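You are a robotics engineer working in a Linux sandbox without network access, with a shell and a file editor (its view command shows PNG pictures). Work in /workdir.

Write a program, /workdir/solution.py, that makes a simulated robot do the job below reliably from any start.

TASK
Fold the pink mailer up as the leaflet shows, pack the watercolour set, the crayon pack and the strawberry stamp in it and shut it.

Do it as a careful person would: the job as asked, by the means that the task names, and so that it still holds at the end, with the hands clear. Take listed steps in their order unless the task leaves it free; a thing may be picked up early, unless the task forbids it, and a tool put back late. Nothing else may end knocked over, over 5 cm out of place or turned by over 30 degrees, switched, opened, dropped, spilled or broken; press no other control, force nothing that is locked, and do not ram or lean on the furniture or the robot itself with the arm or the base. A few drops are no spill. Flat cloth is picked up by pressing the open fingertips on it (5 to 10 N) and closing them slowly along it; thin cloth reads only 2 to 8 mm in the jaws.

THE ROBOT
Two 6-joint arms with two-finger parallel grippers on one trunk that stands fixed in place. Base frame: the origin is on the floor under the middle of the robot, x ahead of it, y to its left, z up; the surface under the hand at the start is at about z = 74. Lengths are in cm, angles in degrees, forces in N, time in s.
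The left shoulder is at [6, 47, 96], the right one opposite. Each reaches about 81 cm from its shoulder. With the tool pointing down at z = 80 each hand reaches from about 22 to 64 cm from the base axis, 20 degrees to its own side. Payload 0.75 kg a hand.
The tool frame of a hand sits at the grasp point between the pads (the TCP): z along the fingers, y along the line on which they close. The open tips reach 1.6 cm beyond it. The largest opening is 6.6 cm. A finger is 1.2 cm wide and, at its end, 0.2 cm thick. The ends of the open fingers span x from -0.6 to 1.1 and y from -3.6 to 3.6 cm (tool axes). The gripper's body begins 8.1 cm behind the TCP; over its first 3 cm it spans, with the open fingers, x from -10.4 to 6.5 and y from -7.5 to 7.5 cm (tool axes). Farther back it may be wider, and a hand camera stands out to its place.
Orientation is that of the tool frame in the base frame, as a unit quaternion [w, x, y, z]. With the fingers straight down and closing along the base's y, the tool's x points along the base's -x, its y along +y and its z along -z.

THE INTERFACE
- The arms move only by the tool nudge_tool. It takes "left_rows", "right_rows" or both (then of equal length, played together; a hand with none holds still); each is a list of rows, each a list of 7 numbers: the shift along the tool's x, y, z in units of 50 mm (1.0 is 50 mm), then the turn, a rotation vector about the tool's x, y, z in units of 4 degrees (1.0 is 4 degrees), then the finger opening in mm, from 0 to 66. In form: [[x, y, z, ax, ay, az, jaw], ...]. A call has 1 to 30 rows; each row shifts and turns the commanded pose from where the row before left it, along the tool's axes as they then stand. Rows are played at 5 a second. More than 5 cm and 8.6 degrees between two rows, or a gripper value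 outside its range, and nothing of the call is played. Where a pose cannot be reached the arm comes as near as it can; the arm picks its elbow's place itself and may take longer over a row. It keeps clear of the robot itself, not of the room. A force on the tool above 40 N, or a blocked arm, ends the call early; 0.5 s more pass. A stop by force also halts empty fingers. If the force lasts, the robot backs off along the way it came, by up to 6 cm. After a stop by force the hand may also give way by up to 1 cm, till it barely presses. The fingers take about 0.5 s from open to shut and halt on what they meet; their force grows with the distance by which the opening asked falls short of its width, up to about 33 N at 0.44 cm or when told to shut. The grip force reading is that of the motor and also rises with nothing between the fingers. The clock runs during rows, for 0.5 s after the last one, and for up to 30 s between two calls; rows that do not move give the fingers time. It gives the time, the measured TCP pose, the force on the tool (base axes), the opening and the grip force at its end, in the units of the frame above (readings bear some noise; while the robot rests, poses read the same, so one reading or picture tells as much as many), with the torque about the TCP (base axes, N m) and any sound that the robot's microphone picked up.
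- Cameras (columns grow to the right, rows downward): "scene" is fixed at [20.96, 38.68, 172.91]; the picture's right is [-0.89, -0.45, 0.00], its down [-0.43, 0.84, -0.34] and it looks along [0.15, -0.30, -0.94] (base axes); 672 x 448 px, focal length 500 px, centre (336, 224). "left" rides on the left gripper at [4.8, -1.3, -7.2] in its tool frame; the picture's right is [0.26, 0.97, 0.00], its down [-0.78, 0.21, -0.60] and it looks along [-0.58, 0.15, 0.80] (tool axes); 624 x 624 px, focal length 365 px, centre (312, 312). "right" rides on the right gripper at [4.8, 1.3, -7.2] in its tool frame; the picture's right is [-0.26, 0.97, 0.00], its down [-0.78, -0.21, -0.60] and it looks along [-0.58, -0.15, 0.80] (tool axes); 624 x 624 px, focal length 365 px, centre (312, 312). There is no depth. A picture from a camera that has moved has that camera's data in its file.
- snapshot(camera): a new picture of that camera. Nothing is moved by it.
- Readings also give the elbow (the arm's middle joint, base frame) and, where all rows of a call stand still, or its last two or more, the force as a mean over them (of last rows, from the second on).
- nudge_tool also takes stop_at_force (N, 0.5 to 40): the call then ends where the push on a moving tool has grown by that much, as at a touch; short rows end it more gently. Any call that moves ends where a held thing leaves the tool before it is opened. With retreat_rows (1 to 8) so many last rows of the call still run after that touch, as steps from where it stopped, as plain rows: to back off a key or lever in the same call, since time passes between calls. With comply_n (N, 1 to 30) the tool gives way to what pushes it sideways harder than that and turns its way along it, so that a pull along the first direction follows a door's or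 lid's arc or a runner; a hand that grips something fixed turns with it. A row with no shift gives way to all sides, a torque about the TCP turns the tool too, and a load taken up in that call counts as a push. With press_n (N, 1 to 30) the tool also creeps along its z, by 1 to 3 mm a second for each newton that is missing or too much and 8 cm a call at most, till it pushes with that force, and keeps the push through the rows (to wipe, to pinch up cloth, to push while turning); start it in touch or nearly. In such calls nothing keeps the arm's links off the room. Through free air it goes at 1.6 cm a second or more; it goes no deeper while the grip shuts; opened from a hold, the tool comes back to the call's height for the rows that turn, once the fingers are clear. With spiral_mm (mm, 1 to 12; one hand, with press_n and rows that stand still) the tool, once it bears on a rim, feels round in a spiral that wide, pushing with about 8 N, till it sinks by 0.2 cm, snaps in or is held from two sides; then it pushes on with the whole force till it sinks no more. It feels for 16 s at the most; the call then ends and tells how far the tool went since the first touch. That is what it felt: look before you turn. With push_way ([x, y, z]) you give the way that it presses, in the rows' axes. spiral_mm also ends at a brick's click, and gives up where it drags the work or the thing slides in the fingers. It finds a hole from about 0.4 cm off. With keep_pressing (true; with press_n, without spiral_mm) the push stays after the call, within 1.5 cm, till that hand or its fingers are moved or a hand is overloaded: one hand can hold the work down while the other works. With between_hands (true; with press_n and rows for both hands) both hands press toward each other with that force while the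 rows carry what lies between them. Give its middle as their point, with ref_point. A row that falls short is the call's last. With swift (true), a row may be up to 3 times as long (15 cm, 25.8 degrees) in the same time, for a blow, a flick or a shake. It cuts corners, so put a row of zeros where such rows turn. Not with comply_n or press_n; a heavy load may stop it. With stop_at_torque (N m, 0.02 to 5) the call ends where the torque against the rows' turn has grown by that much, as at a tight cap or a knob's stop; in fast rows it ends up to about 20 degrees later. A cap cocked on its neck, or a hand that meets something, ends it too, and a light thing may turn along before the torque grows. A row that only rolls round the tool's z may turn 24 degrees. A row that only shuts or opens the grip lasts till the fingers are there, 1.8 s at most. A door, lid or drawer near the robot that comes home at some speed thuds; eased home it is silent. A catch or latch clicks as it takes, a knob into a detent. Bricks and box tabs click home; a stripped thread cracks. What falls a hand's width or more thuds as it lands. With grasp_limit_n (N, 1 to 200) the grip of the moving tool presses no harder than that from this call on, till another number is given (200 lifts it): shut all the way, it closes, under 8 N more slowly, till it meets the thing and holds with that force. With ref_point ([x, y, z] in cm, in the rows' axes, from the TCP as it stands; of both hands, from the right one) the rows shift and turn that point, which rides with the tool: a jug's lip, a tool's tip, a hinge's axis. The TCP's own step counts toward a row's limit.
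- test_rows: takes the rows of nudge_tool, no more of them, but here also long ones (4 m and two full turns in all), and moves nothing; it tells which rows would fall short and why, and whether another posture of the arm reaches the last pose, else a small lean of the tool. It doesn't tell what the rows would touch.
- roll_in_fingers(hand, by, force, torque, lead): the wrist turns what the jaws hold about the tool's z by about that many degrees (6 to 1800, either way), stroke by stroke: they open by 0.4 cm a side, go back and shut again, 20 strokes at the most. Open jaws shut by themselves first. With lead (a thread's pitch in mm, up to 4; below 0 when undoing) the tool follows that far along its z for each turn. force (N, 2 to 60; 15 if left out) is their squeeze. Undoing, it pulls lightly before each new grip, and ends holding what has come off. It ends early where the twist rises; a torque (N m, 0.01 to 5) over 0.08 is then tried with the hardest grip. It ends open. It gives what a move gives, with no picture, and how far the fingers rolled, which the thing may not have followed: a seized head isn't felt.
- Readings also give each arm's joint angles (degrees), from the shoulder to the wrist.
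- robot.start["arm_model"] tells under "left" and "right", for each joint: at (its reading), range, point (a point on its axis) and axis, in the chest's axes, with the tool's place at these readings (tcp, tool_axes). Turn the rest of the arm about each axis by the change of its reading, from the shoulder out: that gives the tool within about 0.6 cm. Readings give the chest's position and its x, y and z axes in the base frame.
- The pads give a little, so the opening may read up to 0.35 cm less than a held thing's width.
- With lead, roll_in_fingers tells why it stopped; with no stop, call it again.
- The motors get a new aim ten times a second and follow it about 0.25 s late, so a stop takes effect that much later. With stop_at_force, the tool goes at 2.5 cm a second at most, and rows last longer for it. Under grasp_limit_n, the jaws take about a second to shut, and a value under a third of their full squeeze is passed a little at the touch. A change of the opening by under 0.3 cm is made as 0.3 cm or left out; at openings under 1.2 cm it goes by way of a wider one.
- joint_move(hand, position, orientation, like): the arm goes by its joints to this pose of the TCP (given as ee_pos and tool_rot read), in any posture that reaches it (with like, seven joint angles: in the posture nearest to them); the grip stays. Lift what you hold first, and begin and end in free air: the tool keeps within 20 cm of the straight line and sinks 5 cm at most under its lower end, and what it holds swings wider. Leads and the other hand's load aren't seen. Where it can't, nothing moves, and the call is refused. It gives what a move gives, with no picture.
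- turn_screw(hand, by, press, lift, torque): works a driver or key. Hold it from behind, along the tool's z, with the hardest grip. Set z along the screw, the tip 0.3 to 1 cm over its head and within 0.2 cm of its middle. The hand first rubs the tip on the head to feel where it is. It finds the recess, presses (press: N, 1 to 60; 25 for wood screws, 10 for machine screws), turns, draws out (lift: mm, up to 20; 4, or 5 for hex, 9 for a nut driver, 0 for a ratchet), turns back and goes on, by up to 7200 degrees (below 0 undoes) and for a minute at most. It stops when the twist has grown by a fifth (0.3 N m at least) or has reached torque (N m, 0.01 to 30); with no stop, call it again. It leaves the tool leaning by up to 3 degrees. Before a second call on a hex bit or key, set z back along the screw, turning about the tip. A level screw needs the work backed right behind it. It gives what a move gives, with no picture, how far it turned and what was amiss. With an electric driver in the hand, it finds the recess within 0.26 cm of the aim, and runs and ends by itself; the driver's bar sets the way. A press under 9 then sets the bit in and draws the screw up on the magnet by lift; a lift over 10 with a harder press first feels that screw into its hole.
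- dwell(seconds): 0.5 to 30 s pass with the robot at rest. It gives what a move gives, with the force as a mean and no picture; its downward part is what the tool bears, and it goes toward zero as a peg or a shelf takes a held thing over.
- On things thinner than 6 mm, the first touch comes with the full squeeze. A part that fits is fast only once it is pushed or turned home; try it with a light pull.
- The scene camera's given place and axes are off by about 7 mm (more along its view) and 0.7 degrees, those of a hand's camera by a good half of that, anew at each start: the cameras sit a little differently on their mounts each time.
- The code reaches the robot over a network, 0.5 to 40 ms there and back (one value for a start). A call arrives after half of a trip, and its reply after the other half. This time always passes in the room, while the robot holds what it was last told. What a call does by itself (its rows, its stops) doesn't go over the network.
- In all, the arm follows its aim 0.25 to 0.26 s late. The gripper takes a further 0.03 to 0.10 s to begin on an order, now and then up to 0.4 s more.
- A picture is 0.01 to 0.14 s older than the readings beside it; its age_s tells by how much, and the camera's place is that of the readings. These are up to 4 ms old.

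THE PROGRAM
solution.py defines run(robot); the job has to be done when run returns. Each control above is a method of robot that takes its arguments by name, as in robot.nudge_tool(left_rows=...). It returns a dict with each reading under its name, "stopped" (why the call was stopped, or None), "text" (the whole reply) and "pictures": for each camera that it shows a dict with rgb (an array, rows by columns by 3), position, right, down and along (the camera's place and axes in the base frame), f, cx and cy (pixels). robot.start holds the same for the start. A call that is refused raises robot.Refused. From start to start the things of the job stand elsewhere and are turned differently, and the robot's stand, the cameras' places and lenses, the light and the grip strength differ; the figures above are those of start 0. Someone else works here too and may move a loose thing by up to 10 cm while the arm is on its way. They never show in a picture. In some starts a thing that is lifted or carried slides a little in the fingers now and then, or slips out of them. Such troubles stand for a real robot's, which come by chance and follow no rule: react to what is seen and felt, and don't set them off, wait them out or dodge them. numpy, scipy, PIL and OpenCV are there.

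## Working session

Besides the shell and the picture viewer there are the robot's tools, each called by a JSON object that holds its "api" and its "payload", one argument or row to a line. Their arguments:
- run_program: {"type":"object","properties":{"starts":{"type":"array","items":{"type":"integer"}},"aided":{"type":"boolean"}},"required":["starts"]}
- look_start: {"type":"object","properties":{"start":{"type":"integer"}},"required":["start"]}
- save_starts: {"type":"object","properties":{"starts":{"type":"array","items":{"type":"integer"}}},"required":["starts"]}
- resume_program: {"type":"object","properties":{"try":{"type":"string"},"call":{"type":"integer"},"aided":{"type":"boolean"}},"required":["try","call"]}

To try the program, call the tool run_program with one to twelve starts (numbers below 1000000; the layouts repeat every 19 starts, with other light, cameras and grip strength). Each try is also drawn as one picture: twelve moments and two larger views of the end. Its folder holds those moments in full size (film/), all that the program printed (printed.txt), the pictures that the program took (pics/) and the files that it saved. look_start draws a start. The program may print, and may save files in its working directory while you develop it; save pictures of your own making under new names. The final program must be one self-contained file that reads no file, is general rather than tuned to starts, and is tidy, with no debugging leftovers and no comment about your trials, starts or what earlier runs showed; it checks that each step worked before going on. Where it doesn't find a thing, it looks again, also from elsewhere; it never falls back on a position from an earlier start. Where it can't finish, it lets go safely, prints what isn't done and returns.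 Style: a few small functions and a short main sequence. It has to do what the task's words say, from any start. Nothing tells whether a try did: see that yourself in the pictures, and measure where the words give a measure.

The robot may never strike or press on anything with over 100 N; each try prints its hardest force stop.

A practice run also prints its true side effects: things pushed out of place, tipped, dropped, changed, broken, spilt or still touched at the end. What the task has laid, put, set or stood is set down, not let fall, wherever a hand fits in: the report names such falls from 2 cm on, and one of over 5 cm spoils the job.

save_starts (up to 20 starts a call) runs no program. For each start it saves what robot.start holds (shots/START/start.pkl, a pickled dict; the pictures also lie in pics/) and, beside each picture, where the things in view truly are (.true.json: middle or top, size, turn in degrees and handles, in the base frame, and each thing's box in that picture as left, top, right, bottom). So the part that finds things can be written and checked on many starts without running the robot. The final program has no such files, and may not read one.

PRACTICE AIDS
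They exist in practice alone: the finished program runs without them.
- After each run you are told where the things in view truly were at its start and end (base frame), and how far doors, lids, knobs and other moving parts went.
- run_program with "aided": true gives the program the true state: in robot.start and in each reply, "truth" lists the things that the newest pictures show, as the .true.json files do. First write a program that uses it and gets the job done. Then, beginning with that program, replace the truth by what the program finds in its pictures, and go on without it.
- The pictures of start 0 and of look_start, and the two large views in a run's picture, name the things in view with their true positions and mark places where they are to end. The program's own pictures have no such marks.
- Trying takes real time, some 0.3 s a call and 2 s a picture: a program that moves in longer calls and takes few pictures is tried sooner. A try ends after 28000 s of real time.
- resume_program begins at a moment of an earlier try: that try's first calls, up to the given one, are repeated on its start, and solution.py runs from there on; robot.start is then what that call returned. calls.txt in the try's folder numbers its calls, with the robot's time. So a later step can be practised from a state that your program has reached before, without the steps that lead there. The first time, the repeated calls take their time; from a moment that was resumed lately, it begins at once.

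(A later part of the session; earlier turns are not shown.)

```bash
cd /workdir; cat src/a_head.py src/b_arm.py
```

```text
"""Fold the pink mailer, pack the three things from the board in it and shut it.

Lengths are in cm and angles in degrees. The mailer's frame has its origin on the table under the middle of the
bottom panel, u (first axis) toward the lid, v to the left and w up.
"""
import re
from contextlib import contextmanager, suppress
from typing import NamedTuple

import cv2
import numpy as np
from scipy.ndimage import map_coordinates
from scipy.optimize import least_squares
from scipy.spatial.transform import Rotation

X, Y, Z = np.eye(3)
SIDE = {"left": 1, "right": -1}
TABLE = 74.0


class Trouble(Exception):
    """A step did not work."""


def vec(*values):
    return np.array(values, float)


def unit(v):
    return np.asarray(v, float) / np.linalg.norm(v)


def sin(angle):
    return np.sin(np.radians(angle))


def cos(angle):
    return np.cos(np.radians(angle))


def wrap(angle, period=360.0):
    return (angle + period / 2) % period - period / 2


def rot(axis, angle):
    """Rotation matrix about a unit axis."""
    x, y, z = axis
    k = np.array([[0, -z, y], [z, 0, -x], [-y, x, 0]])
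    return np.eye(3) + sin(angle) * k + (1 - cos(angle)) * k @ k


def from_rotvec(v):
    return Rotation.from_rotvec(v, degrees=True).as_matrix()


def to_rotvec(matrix):
    return Rotation.from_matrix(matrix).as_rotvec(degrees=True)


def axes(z, y):
    """Tool axes with the fingers along z, closing as nearly along y as possible."""
    z = unit(z)
    y = unit(y - z * np.dot(y, z))
    return np.column_stack([np.cross(y, z), y, z])


def leaning(heading, lean):
    """The direction of fingers that lean this far from straight down, the tips leading toward `heading`."""
    return vec(cos(heading) * sin(lean), sin(heading) * sin(lean), -cos(lean))


def level(heading):
    return vec(cos(heading), sin(heading), 0)

# ---------------------------------------------------------------- arms

UPPER_ARM, ELBOW_BEND, FOREARM, WRIST_TO_TCP = 30.59, 11.23, 30.0, 19.98
WRIST_AXES = np.array([[0, 0, 1], [0, 1, 0], [-1, 0, 0.0]])
JOINT_LOW, JOINT_HIGH = vec(-60, -60, 20, -170, 8, -171), vec(120, 68, 160, 170, 122, 171)
STIFFNESS = vec(135, 135, 165, 40, 70, 40)  # of the joints, N m per radian
OPEN, SHUT = 66.0, 0.0
HAND_OUTLINE = np.array([(x, y * s, -8.1) for x, y in ((6.5, 3), (2.3, 7.5), (-2.3, 7.5), (-10.4, 2.6)) for s in (1, -1)])
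PARKED = vec(-3, 0, 101, 24, 83, -102)  # joint readings with the hand out of the way, its camera toward the mailer
CHEST = 17.8  # x of the robot's front


def forward(side, q):
    """TCP position and tool axes at these six joint angles."""
    turn = rot(Z, -side * q[0])
    p = vec(6, 47 * side, 96) + turn @ rot(Y, q[1] + ELBOW_BEND) @ Z * UPPER_ARM
    turn = turn @ rot(Y, q[1] + q[2] - 90)
    p = p + turn[:, 0] * FOREARM
    turn = turn @ rot(X, -side * q[3]) @ rot(Y, q[4]) @ rot(X, -side * q[5])
    return p + turn[:, 0] * WRIST_TO_TCP, turn @ WRIST_AXES


def inverse(side, p, tool):
    """Joint angles for a TCP pose, or None where it is out of reach."""
    w = p - tool[:, 2] * WRIST_TO_TCP - vec(6, 47 * side, 96)
    d = np.linalg.norm(w)
    if not 10 < d < UPPER_ARM + FOREARM - 0.01:
        return None
    heading = np.degrees(np.arctan2(w[1], w[0]))
    shoulder = np.degrees(np.arctan2(np.hypot(w[0], w[1]), w[2])
                          - np.arccos((d * d + UPPER_ARM ** 2 - FOREARM ** 2) / (2 * d * UPPER_ARM)))
    elbow = 180 - np.degrees(np.arccos((UPPER_ARM ** 2 + FOREARM ** 2 - d * d) / (2 * UPPER_ARM * FOREARM)))
    m = (rot(Z, heading) @ rot(Y, shoulder + elbow - 90)).T @ tool @ WRIST_AXES.T
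    roll, pitch, spin = np.degrees([np.arctan2(m[1, 0], -m[2, 0]), np.arccos(np.clip(m[0, 0], -1, 1)),
                                    np.arctan2(m[0, 1], m[0, 2])])
    return vec(-side * heading, shoulder - ELBOW_BEND, elbow + ELBOW_BEND, -side * roll, pitch, -side * spin)


def lag(side, q, way):
    """How far each joint stays behind its command, by weight and by friction, having last moved that way."""
    p, tool = forward(side, q)
    reach = np.linalg.norm((p - 14 * tool[:, 2])[:2] - (6, 47 * side))
    return vec(0.18, 0.0245 * reach, 0.55, 0.15, 0.25, 0.2) * way - vec(0, 0.031 * reach, 0.3, 0, 0, 0)


def wind_up(side, q, push):
    """How far each joint's command has to lead for the fingertips to push with this force."""
    poses = [forward(side, q + step) for step in np.vstack([np.zeros(6), np.eye(6)])]
    tips = np.array([p + 1.6 * tool[:, 2] for p, tool in poses])
    return np.degrees(np.degrees((tips[1:] - tips[0]) / 100) @ push / STIFFNESS)


class Pose(NamedTuple):
    """A TCP position, tool axes, an opening in mm, and the force that the hand is to exert there."""
    p: np.ndarray
    tool: np.ndarray
    jaw: float
    push: np.ndarray = np.zeros(3)

    def shifted(self, way):
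        return self._replace(p=self.p + way, push=np.zeros(3))

    def backed(self, distance):
        return self.shifted(-distance * self.tool[:, 2])

    def toward(self, other, share):
        p, jaw, push = (self[i] + (other[i] - self[i]) * share for i in (0, 2, 3))
        return Pose(p, self.tool @ from_rotvec(to_rotvec(self.tool.T @ other.tool) * share), jaw, push)

    def rows_to(self, other, step):
        return 1 + int(max(np.linalg.norm(other.p - self.p) / step, abs(other.jaw - self.jaw) / 16,
                           np.linalg.norm(to_rotvec(self.tool.T @ other.tool)) / 4,
                           np.linalg.norm((other.push - self.push) * (1, 1, 0.3))))


class Arm:
    """One arm: its calibration, where it is meant to be and what it was last told."""

    def __init__(self, name, reading):
        self.name, self.side = name, SIDE[name]
        self.offset = np.zeros(6)  # true joint angles minus read ones
        self.mount = np.zeros(6)  # shift and turn of the camera on its mount
        self.sag = np.zeros(3)  # commanded place minus the one reached, apart from friction
        self.vigour = 1.0  # share of a planned push that is made; less after an overload
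        self.jaw = OPEN
        self.update(reading)
        self.restart()

    def restart(self):
        """Carry on from where the arm stands."""
        self.aim = self.drive = self.read.copy()
        self.push = np.zeros(3)
        self.trail = np.zeros(6)  # -1 to 1: the way each joint last moved
        self.told = forward(self.side, self.read + lag(self.side, self.read, 0))

    def update(self, reading):
        self.read = np.delete(reading[self.name + "_joint angles"], 2)
        self.width = reading[self.name + "_grip_width"]
        self.force = np.array(reading[self.name + "_force"])

    def pose(self):
        """Where the TCP truly is."""
        return forward(self.side, self.read + self.offset)

    def goal(self):
        """Where the TCP is meant to be."""
        return Pose(*forward(self.side, self.aim + self.offset), self.jaw, self.push)

    def parked(self):
        return np.allclose(self.aim, PARKED, atol=3)

    def learn(self):
        self.sag = np.clip(self.sag + self.goal()[0] - self.pose()[0], -1, 1)

    def joints(self, p, tool):
        """The joint readings at which the TCP truly has this pose, or None."""
        q = inverse(self.side, p, tool)
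        if q is None:
            return None
        q = q - self.offset
        return q if np.all((q > JOINT_LOW) & (q < JOINT_HIGH)) else None

    def at_ease(self, pose):
        """Whether the hand takes this pose well within its reach and clear of the robot's front."""
        q, wrist = self.joints(pose.p, pose.tool), pose.backed(WRIST_TO_TCP).p - (6, 47 * self.side, 96)
        return (q is not None and abs(q[5]) < 160 and np.linalg.norm(wrist) < 56.5
                and (pose.p + HAND_OUTLINE @ pose.tool.T)[:, 0].min() > CHEST + 1)

    def row(self, q, jaw, push):
        """The row that takes the arm on to the joint readings q, with its friction made up for."""
        p, tool = forward(self.side, q)
        drive = inverse(self.side, p + self.sag, tool)
        drive = q if drive is None or np.abs(drive - q).max() > 20 else drive
        drive = drive + wind_up(self.side, q, push * self.vigour) if push.any() else drive
        self.trail = np.clip(self.trail + (drive - self.drive) / 0.25, -1, 1)
        self.aim, self.drive, self.jaw, self.push = q, drive, jaw, push
        p, tool = forward(self.side, drive + lag(self.side, drive, self.trail))
        p0, tool0 = self.told
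        shift, swing = p - p0, to_rotvec(tool0.T @ tool)
        share = 1 / max(1, np.linalg.norm(shift) / 4.9, np.linalg.norm(swing) / 8.4)
        self.told = p0 + shift * share, tool0 @ from_rotvec(swing * share)
        return [float(x) for x in (*tool0.T @ shift * share / 5, *swing * share / 4, jaw)]

    def reach(self, p, tool):
        q = self.joints(p, tool)
        if q is None:
            raise Trouble(f"the {self.name} hand can't reach {np.round(p, 1)}")
        return q

    def sweep(self, q, jaw):
        """Joint readings and openings, row by row, on the way to q by the joints."""
        poses = [forward(self.side, self.aim + (q - self.aim) * t) for t in np.linspace(0, 1, 13)]
        n = 12 * max(max(np.linalg.norm(b[0] - a[0]) / 2.8, np.linalg.norm(to_rotvec(a[1].T @ b[1])) / 6.0)
                     for a, b in zip(poses, poses[1:]))
        return [(self.aim + (q - self.aim) * t, jaw, np.zeros(3)) for t in np.linspace(0, 1, int(n) + 2)[1:]]


class Rig:
    """The robot with both arms and the scene camera's calibration."""

    def __init__(self, robot):
        self.robot = robot
        self.left, self.right = self.arms = [Arm(name, robot.start) for name in SIDE]
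        self.scene_mount = np.zeros(6)
        self.clicks = 0  # heard so far
        self.align()

    def other(self, arm):
        return self.right if arm is self.left else self.left

    def play(self, tracks, **options):
        """Play {arm: track} together. Card that gives way in the jaws ends a call too; then the rest is played anew."""
        n, done = max(len(track) for track in tracks.values()), 0
        tracks = {arm: track + track[-1:] * (n - len(track)) for arm, track in tracks.items()}
        while done < n:
            rows = {f"{arm.name}_rows": [arm.row(*step) for step in track[done:done + 30]] for arm, track in tracks.items()}
            self.update(self.robot.nudge_tool(**rows, **options))
            stop = self.reply["stopped"] or ("out of reach" in self.reply["text"] and "a hand fell short")
            if not stop:
                done += 30
                continue
            print("STOP", stop[:90], self.left.force, self.right.force)  #DEV
            tracks = {arm: tracks.get(arm) or [(arm.aim, arm.jaw, arm.push)] * n for arm in self.arms}
            self.align()
            if "held thing" not in stop:
                for arm in self.arms:
                    arm.vigour *= 0.8 if f"({arm.name} hand)" in stop else 1
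                raise Trouble(stop)
            done += max(int(re.search(r"row (\d+)", stop)[1]) - 1, 1)

    def update(self, reply):
        self.reply = reply
        self.clicks += reply["text"].count("click")
        for arm in self.arms:
            arm.update(reply)

    def move(self, paths, step=1.0, **options):
        """Take each arm of {arm: poses} along straight lines through its poses, all in step."""
        tracks, last = {arm: [] for arm in paths}, {arm: arm.goal() for arm in paths}
        for stage in zip(*paths.values()):
            n = max(last[arm].rows_to(pose, step) for arm, pose in zip(paths, stage))
            for arm, pose in zip(paths, stage):
                between = [last[arm].toward(pose, share) for share in np.arange(1, n + 1) / n]
                tracks[arm] += [(arm.reach(p, tool), jaw, push) for p, tool, jaw, push in between]
                last[arm] = pose
        for arm, track in tracks.items():
            if np.abs(np.diff([arm.aim] + [row[0] for row in track], axis=0)).max() > 40:
                raise Trouble(f"the {arm.name} wrist would have to flip")
        self.play(tracks, **options)

    def approach(self, paths, step=1.5):
        """Go by the joints to the first pose and on through the others, in free air; learn where the hands rest."""
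        for arm in paths:
            arm.sag = np.zeros(3)
        self.play({arm: arm.sweep(arm.reach(*poses[0][:2]), poses[0].jaw) for arm, poses in paths.items()})
        self.move({arm: poses[1:] for arm, poses in paths.items()}, step)
        for arm in paths:
            arm.learn()

    def wait(self, seconds):
        self.update(self.robot.dwell(seconds=seconds))

    def align(self):
        """Name the hands' present poses outright, so that later rows add to a command that is known."""
        for arm in self.arms:
            arm.restart()
        for arm in self.arms:
            p, tool = arm.told
            with suppress(self.robot.Refused):
                self.update(self.robot.joint_move(
                    hand=arm.name, position=p.tolist(), like=np.insert(arm.read, 2, 0).tolist(),
                    orientation=np.roll(Rotation.from_matrix(tool).as_quat(), 1).tolist()))
                print("  aligned", arm.name, (forward(arm.side, arm.read)[0] - forward(arm.side, arm.aim)[0]).round(1), self.reply["time_s"], self.reply["stopped"])  #DEV
```

```bash
cd /workdir; cat src/d_setup.py src/e_fold.py
```

```text
# ---------------------------------------------------------------- getting ready and looking

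PLACE = ("x", "y", "yaw")


def park(rig, *arms):
    rig.play({arm: arm.sweep(PARKED, OPEN) for arm in arms})


def way_out(arm, pose):
    """Poses that lead the hand back from this one and out to its own side, in front of the lid."""
    back = pose.backed(12 if pose.tool[2, 2] > -0.95 else 7).shifted(Z)
    return [back, back.shifted(vec(-3, 9 * arm.side, 3))]


def back_off(rig, *arms):
    """Take the hands off whatever they hold or press on."""
    paths = {}
    for arm in arms:
        if not arm.parked():
            loose = arm.goal().shifted(0)._replace(jaw=arm.jaw or min(10 * arm.width + 28, OPEN))
            paths[arm] = [loose, loose, loose.shifted(1.5 * Z), *way_out(arm, loose)]
    for count in (5, 4, 3):
        with suppress(Trouble):
            return paths and rig.move({arm: path[:count] for arm, path in paths.items()}, 1.5)


def let_go(rig, *arms):
    busy = [arm for arm in arms if not arm.parked()]
    if busy:
        back_off(rig, *busy)
        park(rig, *busy)


@contextmanager
def attempt(rig):
    """Where the steps within run into trouble, say so and take both hands away."""
    try:
        yield
    except Trouble as trouble:
        print("Starting over:", trouble)
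        failed(rig, trouble)  #DEV
        let_go(rig, *rig.arms)


def viewpoint(arm, target, heading, lean, facing, distance):
    """Joint readings at which the hand's camera, turned toward `facing`, looks at the target; or None."""
    tool = axes(leaning(heading, lean), rot(Z, facing) @ Y)
    mirror = vec(1, arm.side, 1)
    p = target - tool @ (CAMERA_AXES[:, 2] * mirror * distance + CAMERA_PLACE * mirror)
    return arm.joints(p, tool) if p[2] > TABLE + 8 and min(p[0], p[0] - 14 * tool[0, 2]) > 30 else None


def survey(rig, arm, mailer, count=7):
    """Pictures of the flat blank from postures that differ as much as possible."""
    origin, turn = mailer.frame()
    target = origin + turn @ vec(6, 0, 0)
    options = [viewpoint(arm, target, heading, lean, facing, distance)
               for heading in range(0, 360, 45) for lean in (10, 25, 40) for facing in range(0, 360, 30)
               for distance in (24, 30, 36)]
    options = np.array([q for q in options if q is not None and abs(q[3]) < 60 and 30 < q[4] and abs(q[5]) < 150
                        and (forward(arm.side, q)[1] @ CAMERA_AXES[:, 2])[2] < -0.75 and forward(arm.side, q)[0][0] < 50])
    weight = vec(2, 1, 1, 1.5, 1, 0.5)
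    chosen = [options[np.argmin(np.abs((options - options.mean(0)) * weight).sum(1))]]
    while len(chosen) < count:
        chosen.append(options[np.argmax(np.min([np.linalg.norm((options - q) * weight, axis=1) for q in chosen], 0))])
    views = []
    for q in sorted(chosen, key=lambda q: -q[5]) + [PARKED]:
        rig.play({arm: arm.sweep(q, OPEN)})
        views.append(View(rig, arm))
    return views


def get_ready(rig):
    """Find the blank and calibrate arms and cameras on it."""
    for _ in range(3):
        park(rig, *rig.arms)
        scene = View(rig)
        mailer = find_blank(scene) or find_blank(View(rig, rig.left)) or find_blank(View(rig, rig.right))
        if mailer:
            fit_mailer([scene], mailer, {"x": 2, "y": 2, "yaw": 3}, (8, 4))
            views = [scene] + survey(rig, rig.left, mailer) + survey(rig, rig.right, mailer)
            moved = np.sum(scene.votes() * View(rig).votes() < 0) > 0.1 * scene.silhouette(mailer).sum()
            print("changed", np.sum(scene.votes() * View(rig).votes() < 0) / scene.silhouette(mailer).sum())  #DEV
            if not moved and calibrate(rig, mailer, views):
                return mailer
    raise Trouble("the flat mailer can't be made out")


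def look(rig, mailer, *creases):
    """Update the mailer's place and folds from the scene camera and those of parked hands; `creases` may be anywhere."""
    views = [View(rig)] + [View(rig, arm) for arm in rig.arms if arm.parked()]
    record(rig, mailer, views, creases)  #DEV
    seek(views[0], mailer)
    spread = {name: 6 for name in mailer.loose if mailer.state[name] or name in creases}
    scan(views, mailer, {name: np.arange(-12, 112, 6) for name in spread if name in creases})
    spread.update(x=0.6, y=0.6, yaw=1.5)
    for steps in (np.arange(-3, 4), np.arange(-2, 3) / 2):
        scan(views, mailer, {name: mailer.state[name] + steps * step for name, step in spread.items()})
    errors = fit_mailer(views, mailer, spread, (8, 5, 4))
    report(rig, mailer, views, errors, [k for k in spread if k in PANELS])  #DEV


# ---------------------------------------------------------------- holding and moving the mailer

CLEAR_OF_LID = -1.5  # u at which an upright hand's camera misses the lid
FRICTION = 0.55  # of card on the table
TOLERANCE = (1.3, 1.3, 4.5)  # of the mailer's place


def take_hold(rig, arm, free, contact, step):
    """Bring a hand through poses in free air and on into touch, unless it's there already."""
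    if np.linalg.norm(contact[-1].p - arm.goal().p) > 1.5:
        back_off(rig, arm)
        rig.approach({arm: free})
        rig.move({arm: contact}, step)


def hold(rig, arm, mailer, spot, lean=45, jaw=20):
    """Press the mailer on the table at (u, v), the hand leaning out to its own side."""
    pose = mailer.touch((*spot, CARD), leaning(-90 * arm.side, lean), X * arm.side, jaw, 0, -10 * Z)
    take_hold(rig, arm, [*way_out(arm, pose)[::-1], pose.shifted(Z)], [pose.shifted(0), pose], 0.5)


def hold_bottom(rig, arm, mailer):
    hold(rig, arm, mailer, (-0.6, -4.5 + 2 * arm.side), 32, 52)


def on_ears(mailer, height, jaw, load=0, shift=0):
    """The pose with the left hand's fingers lying across the two left ears."""
    return mailer.touch((shift - 0.15, 8.6 - load / 25, height), leaning(-93, 72), X, jaw, 0, -load * Z)


def hold_ears(rig, mailer):
    """Draw the left ears down, so that front and back wall stand upright."""
    path = (6.8, OPEN), (6.5, OPEN, 3), (6.2, 48, 5), (5.8, 32, 7), (5.5, 22, 6)
    take_hold(rig, rig.left, [on_ears(mailer, 13, OPEN).backed(5), on_ears(mailer, 8, OPEN)],
              [on_ears(mailer, *point) for point in path], 0.3)


def bear_down(rig, arm, mailer, load=10):
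    """Lay the fingers across a side wall and press on it."""
    def across(height, push=0):
        return mailer.touch((-2.5, 8.5 * arm.side, height), leaning(-90 * arm.side, 60), X * arm.side, 20, 0, -push * Z)

    take_hold(rig, arm, [across(10).backed(8), across(7.5)], [across(6.3), across(6, load), across(6, load)], 0.7)


def astride(arm, mailer, height, jaw, load=0):
    """The pose with the fingers on both sides of a wall: the right hand's on the right wall, the left's on the front wall."""
    spot, across = ((CLEAR_OF_LID, -10.45), -Y) if arm.side < 0 else ((-7, 4.5), X)
    return mailer.touch((*spot, height), -Z, across, jaw, 0, -load * Z)


def grip_wall(rig, arm, mailer):
    """Take a wall in the hand and hold the mailer down by it."""
    above, around = astride(arm, mailer, 10, 40), astride(arm, mailer, 4.5, 40)
    take_hold(rig, arm, [above.shifted(vec(-4, -6, 4) if arm.side < 0 else 4 * Y + 4 * Z), above],
              [around, *[around._replace(jaw=SHUT)] * 3, astride(arm, mailer, 4.5, SHUT, 10 if arm.side < 0 else 3)], 1)


def carry(rig, mailer, goal):
    """Slide the mailer to (x, y, yaw) by its right wall or, where that is unfinished or out of reach, by its front wall."""
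    by_right = "front" not in mailer.loose and rig.right.joints(*astride(rig.right, mailer, 11, 40)[:2]) is not None
    arm = rig.right if by_right else rig.left
    let_go(rig, rig.other(arm))
    grip_wall(rig, arm, mailer)
    rig.move({arm: [astride(arm, mailer, 4.5, SHUT, 3)]})
    mailer.state.update(zip(PLACE, goal))
    rig.move({arm: [astride(arm, mailer, 4.5, SHUT, load) for load in (3, 10 if by_right else 3)]})
    if not by_right:
        let_go(rig, arm)


def slide(rig, mailer, goal, load=7):
    """Slide the mailer to (x, y, yaw) with both hands' fingertips, each on the first spot that it can follow."""
    def dragging(arm, spot):
        frames = (mailer.but(dict(zip(PLACE, place))).frame() for place in places)
        points = np.array([origin + turn @ vec(spot[0], spot[1] * arm.side, CARD - TABLE) for origin, turn in frames])
        headings = np.degrees(np.arctan2(points[:, 1] - 47 * arm.side, points[:, 0] - 30))
        return [Mailer(0, 0, 0).touch(point, leaning(heading, 42), level(heading + 90), 12, 0,
                                      load * (FRICTION * way / max(np.linalg.norm(way), 0.1) - Z))
                for point, heading, way in zip(points, headings, np.gradient(points, axis=0))]

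    spots = [(1, 15)] if mailer.state["back"] > 15 else [(9, 14), (2, 16), (12, 7), (21, 7), (-3, 22)]
    places = np.linspace([mailer.state[name] for name in PLACE], goal, 7)
    paths = {arm: max((dragging(arm, spot) for spot in spots), key=lambda path: all(map(arm.at_ease, path)))
             for arm in rig.arms}
    back_off(rig, *rig.arms)
    rig.approach({arm: [*way_out(arm, path[0])[::-1], path[0].shifted(Z)] for arm, path in paths.items()})
    rig.move({arm: [path[0].shifted(0), path[0]._replace(push=-load * Z)] for arm, path in paths.items()}, 0.5)
    rig.move(paths)
    where(rig, mailer, "slid")  #DEV
    mailer.state.update(zip(PLACE, goal))
    let_go(rig, *rig.arms)


def bring(rig, mailer, goal):
    """See to it that the mailer lies at (x, y, yaw)."""
    for _ in range(5):
        if np.all(np.abs(np.subtract([mailer.state[name] for name in PLACE], goal)) < TOLERANCE):
            return
        (slide if mailer.state["outer", -1] < 15 else carry)(rig, mailer, goal)
        look(rig, mailer)
    raise Trouble("the mailer doesn't slide into place")


# ---------------------------------------------------------------- folding

class Lever:
    """Poses in which the trailing finger of an open hand pries up a panel by its edge."""

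    def __init__(self, mailer, name, edge, aside=0, finger=1):
        _, hinge, axis, _ = PANELS[name]
        self.mailer, self.out, self.finger = mailer, np.cross(Z, axis), finger
        self.start = max(mailer.state[name], 0)
        self.radius = (vec(*edge, 0) - hinge) @ self.out
        self.hinge = vec(*edge, 0) - self.radius * self.out
        self.fingers = rot(self.out, aside) @ (-cos(8) * Z - sin(8) * self.out)

    def at(self, angle, below=0.0, squeeze=0.0, down=0.0, off=0.0):
        """With the edge at this angle, the fingertip lower than it and `off` farther out, squeezing along the panel."""
        way, normal = cos(angle) * self.out + sin(angle) * Z, cos(angle) * Z - sin(angle) * self.out
        point = self.hinge + self.radius * way + below * self.fingers + off * self.out
        lift = 2 * normal if squeeze and not down else 0
        return self.mailer.touch(point, self.fingers, self.out * self.finger, OPEN, self.finger, lift - squeeze * way - down * Z)

    def pry(self, rig, arm, end):
        """Take up the edge and raise it. Off the table only the friction of a hard squeeze can do that."""
        start = self.start if self.start > 6 else 0
        below, held = min(self.radius * sin(start), 1.5), rig.other(arm).goal()
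        down, squeeze = (4, 8) if below < 0.6 else (0, 5)
        rig.approach({arm: [self.at(start, -12, off=-3), self.at(start, -3, off=-0.5),
                            self.at(start, min(below, self.radius * sin(start) - 1.2), off=1)]})
        stroke = [self.at(start, below, 0, down, 0.7), self.at(start, below, squeeze, down)] + [
            self.at(angle, below, np.interp(angle, (45, 80), (squeeze, 1))) for angle in np.linspace(start, end, 13)[1:]]
        rig.move({arm: stroke, rig.other(arm): [held._replace(push=held.push * Z - pose.push * (0.25, 0.25, 0))
                                                for pose in stroke]}, 0.4)
        rig.wait(2)

    def leave(self, rig, arm, angle):
        """Let the panel spring back from this angle and go up."""
        rig.move({arm: [self.at(0.8 * angle, 1), self.at(0.5 * angle, 1, off=1), self.at(0.5 * angle, -3, off=0.5),
                        self.at(0.5 * angle, -10, off=-3)]})


def pry_wing(rig, arm, mailer):
    """Pry the left wing up, to serve as a handle for the lid and the back wall."""
    lever = Lever(mailer, ("wing", 1), (20.5, 15.53))
    end = 40 if lever.start < 8 else 85
    hold(rig, rig.right, mailer, (19.5, -7.5))
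    lever.pry(rig, arm, end)
    lever.leave(rig, arm, end)


def swing_back_wall(rig, arm, mailer, angle=148):
    """Take the left wing and swing the lid with the back wall up to this angle."""
    start, wing, lid = mailer.state["back"], max(mailer.state["wing", 1], 14), mailer.state["lid"]

    def grip(back, jaw=SHUT, lead=0, bend=0):
        left = np.interp(back, (start, start + 55), (1, 0))
        swung = mailer.but({"back": back, "lid": lid * left, ("wing", 1): wing * left + bend})
        pose = swung.pinch(("wing", 1), (22, 14), -Y, Z, jaw)
        return pose._replace(tool=rot(mailer.frame()[1][:, 1], lead) @ pose.tool)

    hold(rig, rig.right, mailer, (4.5, -19))
    rig.approach({arm: [grip(start, 40).backed(10), grip(start, 40).backed(4)]})
    rig.move({arm: [grip(start, 40), *[grip(start)] * 3]})
    rig.move({arm: [grip(back, SHUT, -8) for back in np.linspace(start, angle, 20)[1:]]}, 0.8)
    rig.wait(6)
    rest, wing = 0.55 * angle, wing * (angle < 120)
    rig.move({arm: [grip(back) for back in np.linspace(angle, rest + 20, 6)]})
    if not wing:  # the handle isn't needed any more: bend it flat again, out of the side flap's way
        rig.move({arm: [grip(rest + 20, bend=bend) for bend in (-14, -28)]})
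        rig.wait(2)
    rig.move({arm: [grip(rest), grip(rest, 45), grip(rest, 45).backed(8)]})
    mailer.state.update({"back": rest, "lid": 4, ("wing", 1): 16 if wing else 4})


def start_back_wall(rig, arm, mailer):
    swing_back_wall(rig, arm, mailer, 105)


def pry_front_wall(rig, arm, mailer):
    lever = Lever(mailer, "front", (-13.3, -3.5))
    end = 40 if lever.start < 8 else 85
    hold(rig, rig.right, mailer, (2, -6.5))
    lever.pry(rig, arm, end)
    lever.leave(rig, arm, end)


def push_front_wall(rig, arm, mailer):
    """Push the front wall so far over that it stays upright."""
    lever = Lever(mailer, "front", (-13.3, -2.3), 21)
    hold(rig, rig.right, mailer, (2.5, -9.5))
    lever.pry(rig, arm, 143)
    rig.wait(4)
    rig.move({arm: [lever.at(angle, 1.5) for angle in (120, 100, 80, 65)] + [lever.at(65, -7)]})
    mailer.state.update({"front": 84, ("front ear", 1): -9, ("front ear", -1): -9})


def turn_ear(rig, arm, mailer, wall, angle=148):
    """Push an ear round its crease with one finger of the open hand, well past square."""
    ear, end = (wall + " ear", arm.side), 1 if wall == "back" else -1

    def push(turned, off=0.4):
        state = {ear: turned, wall: np.interp(turned, (0, 90), (mailer.state[wall], 90))}
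        turn, shift = mailer.but({**dict.fromkeys(PLACE, 0), **state}).placements()[ear]
        point = shift + turn @ vec(8.8 * end, 14.8 * arm.side, -off) - TABLE * Z
        heading = arm.side * np.interp(turned, (-20, 0, 40, 140), (-78, -92, -92, -84 + 8 * end))
        lean = 42 if wall == "back" else np.interp(turned, (-20, 60), (22, 42))
        return mailer.touch(point, leaning(heading, lean), level(heading - 90), OPEN, -arm.side * end)

    start, off = (0, 3) if wall == "back" else (-20, 3.5)  # pushing the front wall over bends its ears outward
    if mailer.state[ear] > 45:
        start, off = 35, 1.5
    rig.approach({arm: [push(start, off).backed(10), push(start, off)]})
    rig.move({arm: [push(turned) for turned in np.linspace(start, angle, 13)]}, 0.8)
    rig.wait(4)
    rig.move({arm: [push(turned) for turned in np.linspace(angle, 70, 6)] + [push(70).backed(10)]})
    mailer.state[ear] = 82


def turn_ears(rig, arm, mailer):
    hold_bottom(rig, rig.other(arm), mailer)
    for wall in ("front", "back"):
        if mailer.state[wall + " ear", arm.side] < EAR_IN:
            turn_ear(rig, arm, mailer, wall)


def push_ears(rig, arm, mailer):
    """Nudge both ears of a side in with the open hand, lest they stand over the side flap."""
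    def beside(v, w=3.4):
        return mailer.touch((0, v * arm.side, w), leaning(0, 13), X * arm.side, 34)

    rig.approach({arm: [beside(18, 11), beside(14.5)]})
    rig.move({arm: [beside(9.4), beside(9.4), beside(13), beside(18, 11)]}, 0.7)


def hold_for_flap(rig, arm, mailer):
    if arm is rig.right:
        hold_bottom(rig, rig.left, mailer)
    else:
        grip_wall(rig, rig.right, mailer)


def kink_flap(rig, arm, mailer):
    """Pry up the inner wall at the end of a side flap, so that its edge stays off the table."""
    lever = Lever(mailer, ("inner", arm.side), (-1, 24.87 * arm.side), 0, arm.side)
    hold_for_flap(rig, arm, mailer)
    lever.pry(rig, arm, 55)
    lever.leave(rig, arm, 55)
    mailer.state["inner", arm.side] = 20


def lift_flap(rig, arm, mailer):
    """Slip the lower finger of the open hand under a side flap and stand it up."""
    def under(angle, radius=11.5):
        point = -1, arm.side * (HALF_WIDTH + radius * cos(angle)), 0.25 + radius * sin(angle)
        return mailer.touch(point, leaning(-90 * arm.side, np.interp(angle, (0, 40), (44, 55))), Y, OPEN, arm.side)

    hold_for_flap(rig, arm, mailer)
    if arm is rig.left:  # holding these ears down may have spread them
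        push_ears(rig, arm, mailer)
        truth(rig, "ears", None)  #DEV
    rig.approach({arm: [under(30, 21), under(5, 15.2)]})
    rig.move({arm: [under(0, 14.6), under(0, 12.6)]}, 0.5)
    rig.move({arm: [under(angle) for angle in range(10, 91, 10)]}, 0.7)
    rig.wait(2)
    rig.move({arm: [under(80), under(60), under(40, 14), under(40, 22)]})
    mailer.state["outer", arm.side] = 36


def seat_tabs(rig, arm, mailer, pose):
    """Squeeze a rolled wall, then draw it down through a light grip, till its tabs click."""
    heard = rig.clicks
    for squeeze, shift in ((6, -0.45), (6, 0.45), (5, 0), (8, 0)):
        rig.move({arm: [pose(9.8, 1.7, 0, 13), *[pose(10.45, 1.7, 0, SHUT)] * 3]}, 0.3)
        truth(rig, "squeezed", arm); where(rig, rig.m, "", arm)  #DEV
        with suppress(Trouble):
            rig.move({arm: [pose(10.45, 1.7, 0, SHUT)] * 2 + [pose(10.45, 0.7, 0, SHUT)._replace(push=-2 * squeeze * Z)] * 3},
                     0.2, grasp_limit_n=squeeze)
        truth(rig, "seated", arm); where(rig, rig.m, "", arm)  #DEV
        if rig.clicks == heard and arm is rig.right:  # front or back wall leans and is in the way: hold them otherwise
            lifted = [rig.left.goal().shifted(Z), on_ears(mailer, 6.5, 22, 0, shift)]
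            rig.move({rig.left: [*lifted, on_ears(mailer, 5.5, 22, 7, shift)]}, 0.3)
        rig.move({arm: [pose(9.7, 0.7, 0, 15)] * 2}, grasp_limit_n=200)
        if rig.clicks > heard:
            return


def roll_over(rig, arm, mailer):
    """One finger rolls the inner wall over the ears and pushes its foot home; the other keeps the outer wall upright."""
    s = arm.side

    def pose(v, w, lean, jaw):  # v and w are those of the leading fingertip
        return mailer.touch((CLEAR_OF_LID, v * s, w), leaning(-90 * s, lean), -Y, jaw, s)

    def poses(*path):
        return [pose(*point) for point in path]

    if mailer.state["top", s] + mailer.state["inner", s] > 75:  # it has been rolled and has sprung back
        rig.approach({arm: poses((20, 15, 28, 66), (14, 8.6, 28, 66))})
        rig.move({arm: poses((9, 8.4, 28, 66), (7.2, 8, 26, 56))}, 0.5)
    else:
        rig.approach({arm: poses((26, 15, 16, 30), (25.5, 5, 16, 30))})
        rig.move({arm: poses((22.5, 5.2, 16, 40), (19.5, 7, 19, 55), (16.5, 8.6, 22, 66))}, 0.8)
        if globals().get("VERBOSE"): truth(rig, "up", None); where(rig, mailer, "")  #DEV
        rig.move({arm: poses((13, 9.6, 26, 66), (10.3, 9.7, 26, 66), (8.8, 9.2, 24, 60), (7.8, 8, 20, 50))}, 0.5)
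    if globals().get("VERBOSE"): truth(rig, "over", None); where(rig, mailer, "")  #DEV
    rig.move({arm: poses((7.6, 6.6, 15, 42), (7.7, 5.2, 10, 37), (7.8, 4, 5, 35), (7.4, 1.3, 0, 38))}, 0.5)
    mailer.state.update({("outer", s): 52, ("top", s): 45, ("inner", s): 65})
    truth(rig, "low", arm); where(rig, mailer, "", arm)  #DEV
    seat_tabs(rig, arm, mailer, pose)
    rig.move({arm: poses((7.3, 1.6, 3, 42), (7.3, 3.6, 10, 46), (6.8, 6, 22, 58), (7, 8.8, 26, 66), (9, 12, 26, 66))}, 0.7)


def roll_side(rig, arm, mailer):
    """Make a side wall; it holds once its tabs have clicked."""
    s, heard = arm.side, rig.clicks
    if arm is rig.right:
        hold_ears(rig, mailer)
    else:
        grip_wall(rig, rig.right, mailer)
    if globals().get("VERBOSE"): truth(rig, "held", None); where(rig, mailer, "")  #DEV
    if mailer.state["outer", s] > 80:  # its tabs stick halfway
        bear_down(rig, arm, mailer, 14)
        back_off(rig, arm)
    if rig.clicks == heard:
        roll_over(rig, arm, mailer)
    if rig.clicks > heard:
        locked = {"front": 88, "back": 88, **{(name, s): 90 for name in ("outer", "top", "inner", "front ear", "back ear")}}
        mailer.state.update({**locked, ("tabs", s): 2})
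        mailer.loose = [name for name in mailer.loose if name not in locked]
        bear_down(rig, arm, mailer, 14)
    back_off(rig, arm)
```

```bash
cd /workdir; cat src/c_vision.py
```

```text
# ---------------------------------------------------------------- the mailer's shape

CARD = 0.3  # thickness
HALF_DEPTH, HALF_WIDTH, HEIGHT = 6.65, 10.83, 6.8


def mirrored(half):
    return half + [(u, -v) for u, v in reversed(half)]


def panel_table():
    """name: (parent, point on its crease, crease axis for folding up, outline in the flat blank)."""
    panels = {
        "base": (None, (0, 0), X, mirrored([(-6.65, 10.83), (6.65, 10.83)])),
        "front": ("base", (-6.65, 0), Y, mirrored([(-13.3, 1.2), (-13.3, 10.5), (-6.65, 10.5)]) + [(-12.4, 0)]),
        "back": ("base", (6.65, 0), -Y, mirrored([(6.65, 10.5), (13.45, 10.5)])),
        "lid": ("back", (13.45, 0), -Y, mirrored([(13.45, 9.7), (26.15, 9.7)])),
        "tuck": ("lid", (26.15, 0), -Y, mirrored([(26.15, 9.23), (30.5, 9.23), (31.9, 8.65), (32.5, 7.27)])),
    }
    ear = [(6.85, 10.5), (6.9, 16.65), (11.77, 16.65), (13.07, 14.1), (13.25, 10.5)]
    wing = [(13.6, 9.7), (14.5, 11.97), (15.95, 13.5), (17.8, 14.8), (19.3, 15.53), (23.7, 15.53), (25.7, 9.7)]
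    for s in (1, -1):
        for name, parent, v, outline in (
                ("front ear", "front", 10.5, [(-u, v) for u, v in ear]),
                ("back ear", "back", 10.5, ear),
                ("wing", "lid", 9.7, wing),
                ("outer", "base", 10.83, [(-6.7, 10.83), (-6.7, 17.65), (6.7, 17.65), (6.7, 10.83)]),
                ("top", ("outer", s), 17.65, [(-6.4, 17.65), (-6.4, 18.34), (6.4, 18.34), (6.4, 17.65)]),
                ("inner", ("top", s), 18.34, [(-6.35, 18.34), (-6.1, 24.87), (6.1, 24.87), (6.35, 18.34)])):
            panels[name, s] = (parent, (0, s * v), s * X, [(a, s * b) for a, b in outline])
    return {name: (parent, vec(*point, CARD / 2), axis, np.array([(u, v, CARD / 2) for u, v in outline]))
            for name, (parent, point, axis, outline) in panels.items()}


PANELS = panel_table()
SLOTS = [np.array([(u + a, v + b, CARD / 2) for a, b in ((-1.35, -0.2), (1.35, -0.2), (1.35, 0.2), (-1.35, 0.2))])
         for u in (-3.4, 3.4) for v in (-10.14, 10.14)]


class Mailer:
    """Where the mailer lies, how far each crease is folded and how many tabs of each side have clicked home."""

    def __init__(self, x, y, yaw):
        self.state = {"x": x, "y": y, "yaw": yaw, ("tabs", 1): 0, ("tabs", -1): 0, **{name: 0.0 for name in PANELS}}
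        self.loose = list(PANELS)[1:]  # the creases that no tab locks yet

    def but(self, changes):
        """The same mailer with some entries of its state changed."""
        other = Mailer(0, 0, 0)
        other.state = {**self.state, **changes}
        return other

    def frame(self):
        return vec(self.state["x"], self.state["y"], TABLE), rot(Z, self.state["yaw"])

    def placements(self):
        """name: (turn, shift) that take a panel from the flat blank to the base frame."""
        origin, turn = self.frame()
        placed = {None: (turn, origin)}
        for name, (parent, point, axis, _) in PANELS.items():
            turn, shift = placed[parent]
            fold = turn @ rot(axis, self.state[name])
            placed[name] = fold, shift + turn @ point - fold @ point
        return placed

    def touch(self, point, z, y, jaw=SHUT, finger=0, push=(0, 0, 0)):
        """The pose with a fingertip (1 or -1 along y; 0: their middle) resting on a point; all in the mailer's frame."""
        origin, turn = self.frame()
        tool = turn @ axes(z, y)
        tip = tool @ vec(0.25, finger * jaw / 20, 1.6) - Z * (np.abs(tool[2, :2]) @ (0.6, 0.2))
        return Pose(origin + turn @ point - tip, tool, jaw, turn @ push)

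    def pinch(self, name, point, z, y, jaw=SHUT):
        """The pose with the TCP at a point (u, v) of a panel; point and tool axes are given as in the flat blank."""
        turn, shift = self.placements()[name]
        return Pose(shift + turn @ vec(*point, CARD / 2), turn @ axes(z, y), jaw)

    def outlines(self):
        """The corners of the panels, then those of the slots."""
        placed = self.placements()
        shapes = [(name, panel[3]) for name, panel in PANELS.items()] + [("base", slot) for slot in SLOTS]
        return [outline @ placed[name][0].T + placed[name][1] for name, outline in shapes]

    def edge_points(self):
        corners = np.vstack(self.outlines())
        return corners[EDGE_FROM] + (corners[EDGE_TO] - corners[EDGE_FROM]) * EDGE_SHARE[:, None]


def edge_samples(spacing=0.6):
    """For points spread along all edges: the corners they lie between and how far along."""
    samples, first = [], 0
    for outline in Mailer(0, 0, 0).outlines():
        for i, j in zip(range(len(outline)), np.roll(range(len(outline)), -1)):
            n = int(np.linalg.norm(outline[j] - outline[i]) / spacing)
            samples += [(first + i, first + j, (k + 0.5) / n) for k in range(n if n > 1 else 0)]
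        first += len(outline)
    return (np.array(column) for column in zip(*samples))


EDGE_FROM, EDGE_TO, EDGE_SHARE = edge_samples()


# ---------------------------------------------------------------- pictures

CAMERA_PLACE = vec(4.82, -1.27, -7.22)  # of the left hand, in its tool frame; the right one is mirrored
CAMERA_AXES = axes(vec(-0.578, 0.152, 0.802), vec(-0.775, 0.204, -0.597))


class View:
    """A picture, and the calibrated camera that took it."""

    def __init__(self, rig, arm=None):
        name = arm.name if arm else "scene"
        reply = rig.robot.snapshot(camera=name)
        picture = reply["pictures"][name]
        rig.truth = self.truth = reply.get("truth")  #DEV
        self.rig, self.arm, self.rgb, self.f = rig, arm, picture["rgb"], picture["f"]
        self.centre = vec(picture["cx"], picture["cy"]) - 0.5
        self.given = np.array(picture["position"]), axes(picture["along"], np.array(picture["down"]))
        self.read = arm.read.copy() if arm else None
        self.aim()

    def aim(self):
        """Work out the camera's true place and axes from the present calibration."""
        if self.arm:
            mirror = vec(1, self.arm.side, 1)
            p, tool = forward(self.arm.side, self.read + self.arm.offset)
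            self.place = p + tool @ (CAMERA_PLACE * mirror + self.arm.mount[:3])
            self.axes = tool @ from_rotvec(self.arm.mount[3:]) @ (
                CAMERA_AXES * mirror[:, None] * vec(self.arm.side, 1, 1))
        else:
            self.place = self.given[0] + self.rig.scene_mount[:3]
            self.axes = from_rotvec(self.rig.scene_mount[3:]) @ self.given[1]

    def depth(self, points):
        return (points - self.place) @ self.axes[:, 2]

    def project(self, points):
        seen = (points - self.place) @ self.axes
        return seen[..., :2] / np.maximum(seen[..., 2:], 0.5) * self.f + self.centre

    def colours(self):
        """How pink each pixel is (below 0: the blue table), and whether it shows something other than the robot."""
        r, g, b = cv2.split(cv2.GaussianBlur(self.rgb.astype(np.float32), (0, 0), 0.8))
        pink = np.minimum(r - g, r + b - 2 * g + 10) / (r + g + b + 60)
        return pink, (r + g + b > 330) | (b - r > 0.09 * (r + g + b) + 12) | (pink > 0.075) & (r - g > 20)

    def votes(self):
        """1 where the picture is pink, 0 on the robot and -1 elsewhere."""
        pink, clear = self.colours()
        return np.where(pink > 0.04, 1, -1).astype(np.float32) * clear

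    def plan(self, image, height, middle, reach, scale):
        """An image of this view as seen from above on a level plane: rows along x, columns along y."""
        ticks = np.arange(-reach * scale, reach * scale + 1) / scale
        x, y = np.meshgrid(ticks + middle[0], ticks + middle[1], indexing="ij")
        points = np.stack([x, y, np.full_like(x, height)], -1)
        pixels = np.where(self.depth(points)[..., None] > 1, self.project(points), -9).astype(np.float32)
        return cv2.remap(image, pixels[..., 0], pixels[..., 1], cv2.INTER_LINEAR)

    def silhouette(self, mailer):
        mask = np.zeros(self.rgb.shape[:2], np.uint8)
        for i, outline in enumerate(mailer.outlines()):
            if self.depth(outline).min() > 0.5 or i < len(PANELS):
                corners = np.clip(self.project(in_front(outline, self)), -3e3, 3e3)
                if len(corners) > 2 and (i < len(PANELS) or not mailer.state["front"]):
                    cv2.fillPoly(mask, [np.round(corners * 8).astype(np.int32)], int(i < len(PANELS)), shift=3)
        return mask


def in_front(outline, view, near=2.0):
    """The part of a polygon that lies in front of the camera."""
    kept, depth = [], view.depth(outline) - near
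    for a, b, da, db in zip(outline, np.roll(outline, -1, 0), depth, np.roll(depth, -1)):
        if da > 0:
            kept.append(a)
        if da * db < 0:
            kept.append(a + (b - a) * da / (da - db))
    return np.reshape(kept, (-1, 3))


def sample(image, pixels):
    return map_coordinates(image, [pixels[..., 1], pixels[..., 0]], order=1, output=np.float32)


def match_edges(view, mailer, reach):
    """Seek the mailer's outline within `reach` pixels of where it is expected: (samples, pixels, normals)."""
    corners, points = np.vstack(mailer.outlines()), mailer.edge_points()
    pixels = view.project(points)
    along = view.project(points + (corners[EDGE_TO] - corners[EDGE_FROM]) * 0.01) - pixels
    normals = along[:, ::-1] * vec(1, -1) / (np.linalg.norm(along, axis=1, keepdims=True) + 1e-9)
    mask = view.silhouette(mailer)
    sides = sample(mask, pixels - 2 * normals) - sample(mask, pixels + 2 * normals)
    inside = np.all((pixels > 4) & (pixels < np.array(mask.shape[::-1]) - 5), axis=1)
    index = np.flatnonzero((np.abs(sides) > 0.7) & inside & (view.depth(points) > 3))
    normals = normals[index] * np.sign(sides[index])[:, None]
    steps = np.arange(-reach - 4, reach + 5)
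    lines = pixels[index, None] + normals[:, None] * steps[:, None]
    pink, clear = (sample(image, lines) for image in view.colours())
    fits = (pink[:, 1:-7] > 0.045) & (clear[:, 1:-7] > 0.9) & (
        (pink[:, 7:-1] < 0.02) & (clear[:, 7:-1] > 0.9) | (pink[:, 6:-2] < 0.0) & (clear[:, 6:-2] > 0.9))
    drop = (pink[:, 2:-6] + pink[:, 3:-5] - pink[:, 5:-3] - pink[:, 6:-2]) / 2
    score = drop * fits / (1 + (steps[4:-4] / reach) ** 2)
    best, rows = np.clip(score.argmax(1), 1, 2 * reach - 1), np.arange(len(index))
    before, at, after = (np.maximum(drop[rows, best + k], 0) for k in (-1, 0, 1))
    shift = steps[4:-4][best] + (after - before) / (before + at + after + 1e-9)
    found = score.max(1) > 0.03
    return index[found], (pixels[index] + normals * shift[:, None])[found], normals[found]


def fit_edges(views, mailer, start, spread, apply, reaches, extra=lambda: ()):
    """Adjust values, which `apply` puts into effect, till the outline matches. Gives the pixel errors left."""
    values = start
    for reach in reaches:
        apply(values)
        matches = [match_edges(view, mailer, reach) for view in views]

        def errors(trial):
            apply(trial)
            points = mailer.edge_points()
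            return np.concatenate([((view.project(points[index]) - pixels) * normals).sum(1)
                                   for view, (index, pixels, normals) in zip(views, matches)])

        def cost(trial):
            e = errors(trial) / max(reach / 5, 1)
            return np.r_[np.sign(e) * np.sqrt(np.log1p(e * e)), (trial - start) / spread * 2, extra()]

        values = least_squares(cost, values, x_scale=spread, max_nfev=8).x
    return errors(values)


def fit_mailer(views, mailer, spread, reaches=(30, 18, 10, 6, 4)):
    """Refine those entries of the mailer's state that `spread` names, each uncertain by about that much."""
    def apply(values):
        mailer.state.update(zip(spread, values))

    start = vec(*(mailer.state[name] for name in spread))
    return fit_edges(views, mailer, start, vec(*spread.values()), apply, reaches)


def scan(views, mailer, choices):
    """Set entries of the state, one by one, to that choice with which the mailer covers the most pink and the least else."""
    votes = [view.votes() for view in views]

    def merit(name, value):
        shapes = (view.silhouette(mailer.but({name: value})) for view in views)
        return sum(cv2.mean(vote, shape)[0] * cv2.countNonZero(shape) for vote, shape in zip(votes, shapes))

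    for name, values in choices.items():
        mailer.state[name] = max(values, key=lambda value: merit(name, value) - 3 * abs(value - mailer.state[name]))


def seek(view, mailer, reach=80):
    """If the mailer's silhouette covers clearly more pink when shifted or turned, put it there."""
    votes, middle = np.pad(view.votes(), reach), mailer.frame()[0] + 4 * Z
    pixels_per_cm = (view.project(middle + np.array([X, Y])) - view.project(middle)).T
    shape = view.silhouette(mailer)
    best = (shape * view.votes()).sum() + 0.15 * shape.sum(), {}
    for yaw in mailer.state["yaw"] + np.arange(-60, 61, 6):
        shape = view.silhouette(mailer.but({"yaw": yaw})).astype(np.float32)
        _, score, _, pixel = cv2.minMaxLoc(cv2.matchTemplate(votes, shape, cv2.TM_CCORR))
        if score > best[0]:
            x, y = middle[:2] + np.linalg.solve(pixels_per_cm, vec(*pixel) - reach)
            best = score, {"x": x, "y": y, "yaw": yaw}
    if best[1]: print("MOVED", np.round(list(best[1].values()), 1), np.round([mailer.state[k] for k in ("x", "y", "yaw")], 1))  #DEV
    mailer.state.update(best[1])


def find_blank(view):
    """Match the flat blank's shape against the pink in the scene picture."""
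    scale, middle, reach = 2, (38, 5), 70
    pink, clear = view.colours()
    votes = view.plan(np.where(pink > 0.05, 1, -1).astype(np.float32) * clear, TABLE, middle, reach, scale)
    best = (0, None)
    for yaw in range(-180, 180, 3):
        shape = np.zeros((72 * scale + 1,) * 2, np.float32)
        for outline in Mailer(36, 36, yaw).outlines()[:len(PANELS)]:
            cv2.fillPoly(shape, [np.round(outline[:, 1::-1] * scale).astype(np.int32)], 1)
        shape = 2 * shape - cv2.dilate(shape, np.ones((9, 9)))
        _, score, _, (column, row) = cv2.minMaxLoc(cv2.matchTemplate(votes, shape, cv2.TM_CCORR))
        if score > best[0]:
            best = score, Mailer(middle[0] - reach + row / scale + 36, middle[1] - reach + column / scale + 36, yaw)
    return best[1] if best[0] > 600 * scale ** 2 else None


FINGERTIPS = np.array([[0.82, -3.3, 1.6], [0.82, 3.3, 1.6]])  # the corners next to the camera, with open jaws


def find_fingertips(views):
    """The pixels of both fingertips: the fingers are what stays dark in all of one hand's pictures."""
    dark = cv2.GaussianBlur(np.max([view.rgb for view in views], axis=(0, 3)), (0, 0), 0.8) < 120
    rows, columns = np.nonzero(dark)
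    pixels, side, found = np.c_[columns, rows].astype(float), views[0].arm.side, []
    for tip, way in zip(expected_fingertips(views[0])[::side], (vec(0.7 * side, -0.7), vec(-0.15 * side, -1))):
        near = pixels[np.linalg.norm(pixels - tip, axis=1) < 70]
        found.append(near[np.argsort(near @ way)[-3:]].mean(0) + way if len(near) > 3 else tip)
    return np.array(found[::side])


def expected_fingertips(view):
    p, tool = forward(view.arm.side, view.read + view.arm.offset)
    return view.project(p + FINGERTIPS @ tool.T)


def calibrate(rig, mailer, views):
    """Fit the joints' offsets, the cameras' mounts and the blank's place to pictures of the flat blank."""
    own = [[view for view in views if view.arm is arm] for arm in rig.arms]
    tips = [find_fingertips(group) for group in own]

    def apply(values):
        mailer.state.update(zip(("x", "y", "yaw"), values))
        (rig.scene_mount, rig.left.offset, rig.left.mount, rig.right.offset,
         rig.right.mount) = values[3:].reshape(5, 6).copy()
        for view in views:
            view.aim()

    def tip_errors():
        return np.ravel([expected_fingertips(group[0]) - pixels for group, pixels in zip(own, tips)]) * 1.5

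    start = np.r_[[mailer.state[name] for name in ("x", "y", "yaw")], np.zeros(30)]
    spread = np.r_[3, 3, 3, [0.7] * 6, [0.8, 0.6, 0.6, 3, 2, 4, *[0.35] * 6] * 2]
    errors = fit_edges(views, mailer, start, spread, apply, (70, 50, 35, 20, 10, 6, 4), tip_errors)
    print("calib", len(errors), np.median(np.abs(errors)).round(2), np.mean(np.abs(errors) < 2.5).round(2), "tips", (tip_errors() / 1.5).round(1), np.round([mailer.state[k] for k in ("x", "y", "yaw")], 2))  #DEV
    print(" offsets", *[a.offset.round(1) for a in rig.arms]); dump_views("views.pkl", views, mailer)  #DEV
    return len(errors) > 600 and np.mean(np.abs(errors) < 2.5) > 0.7
```

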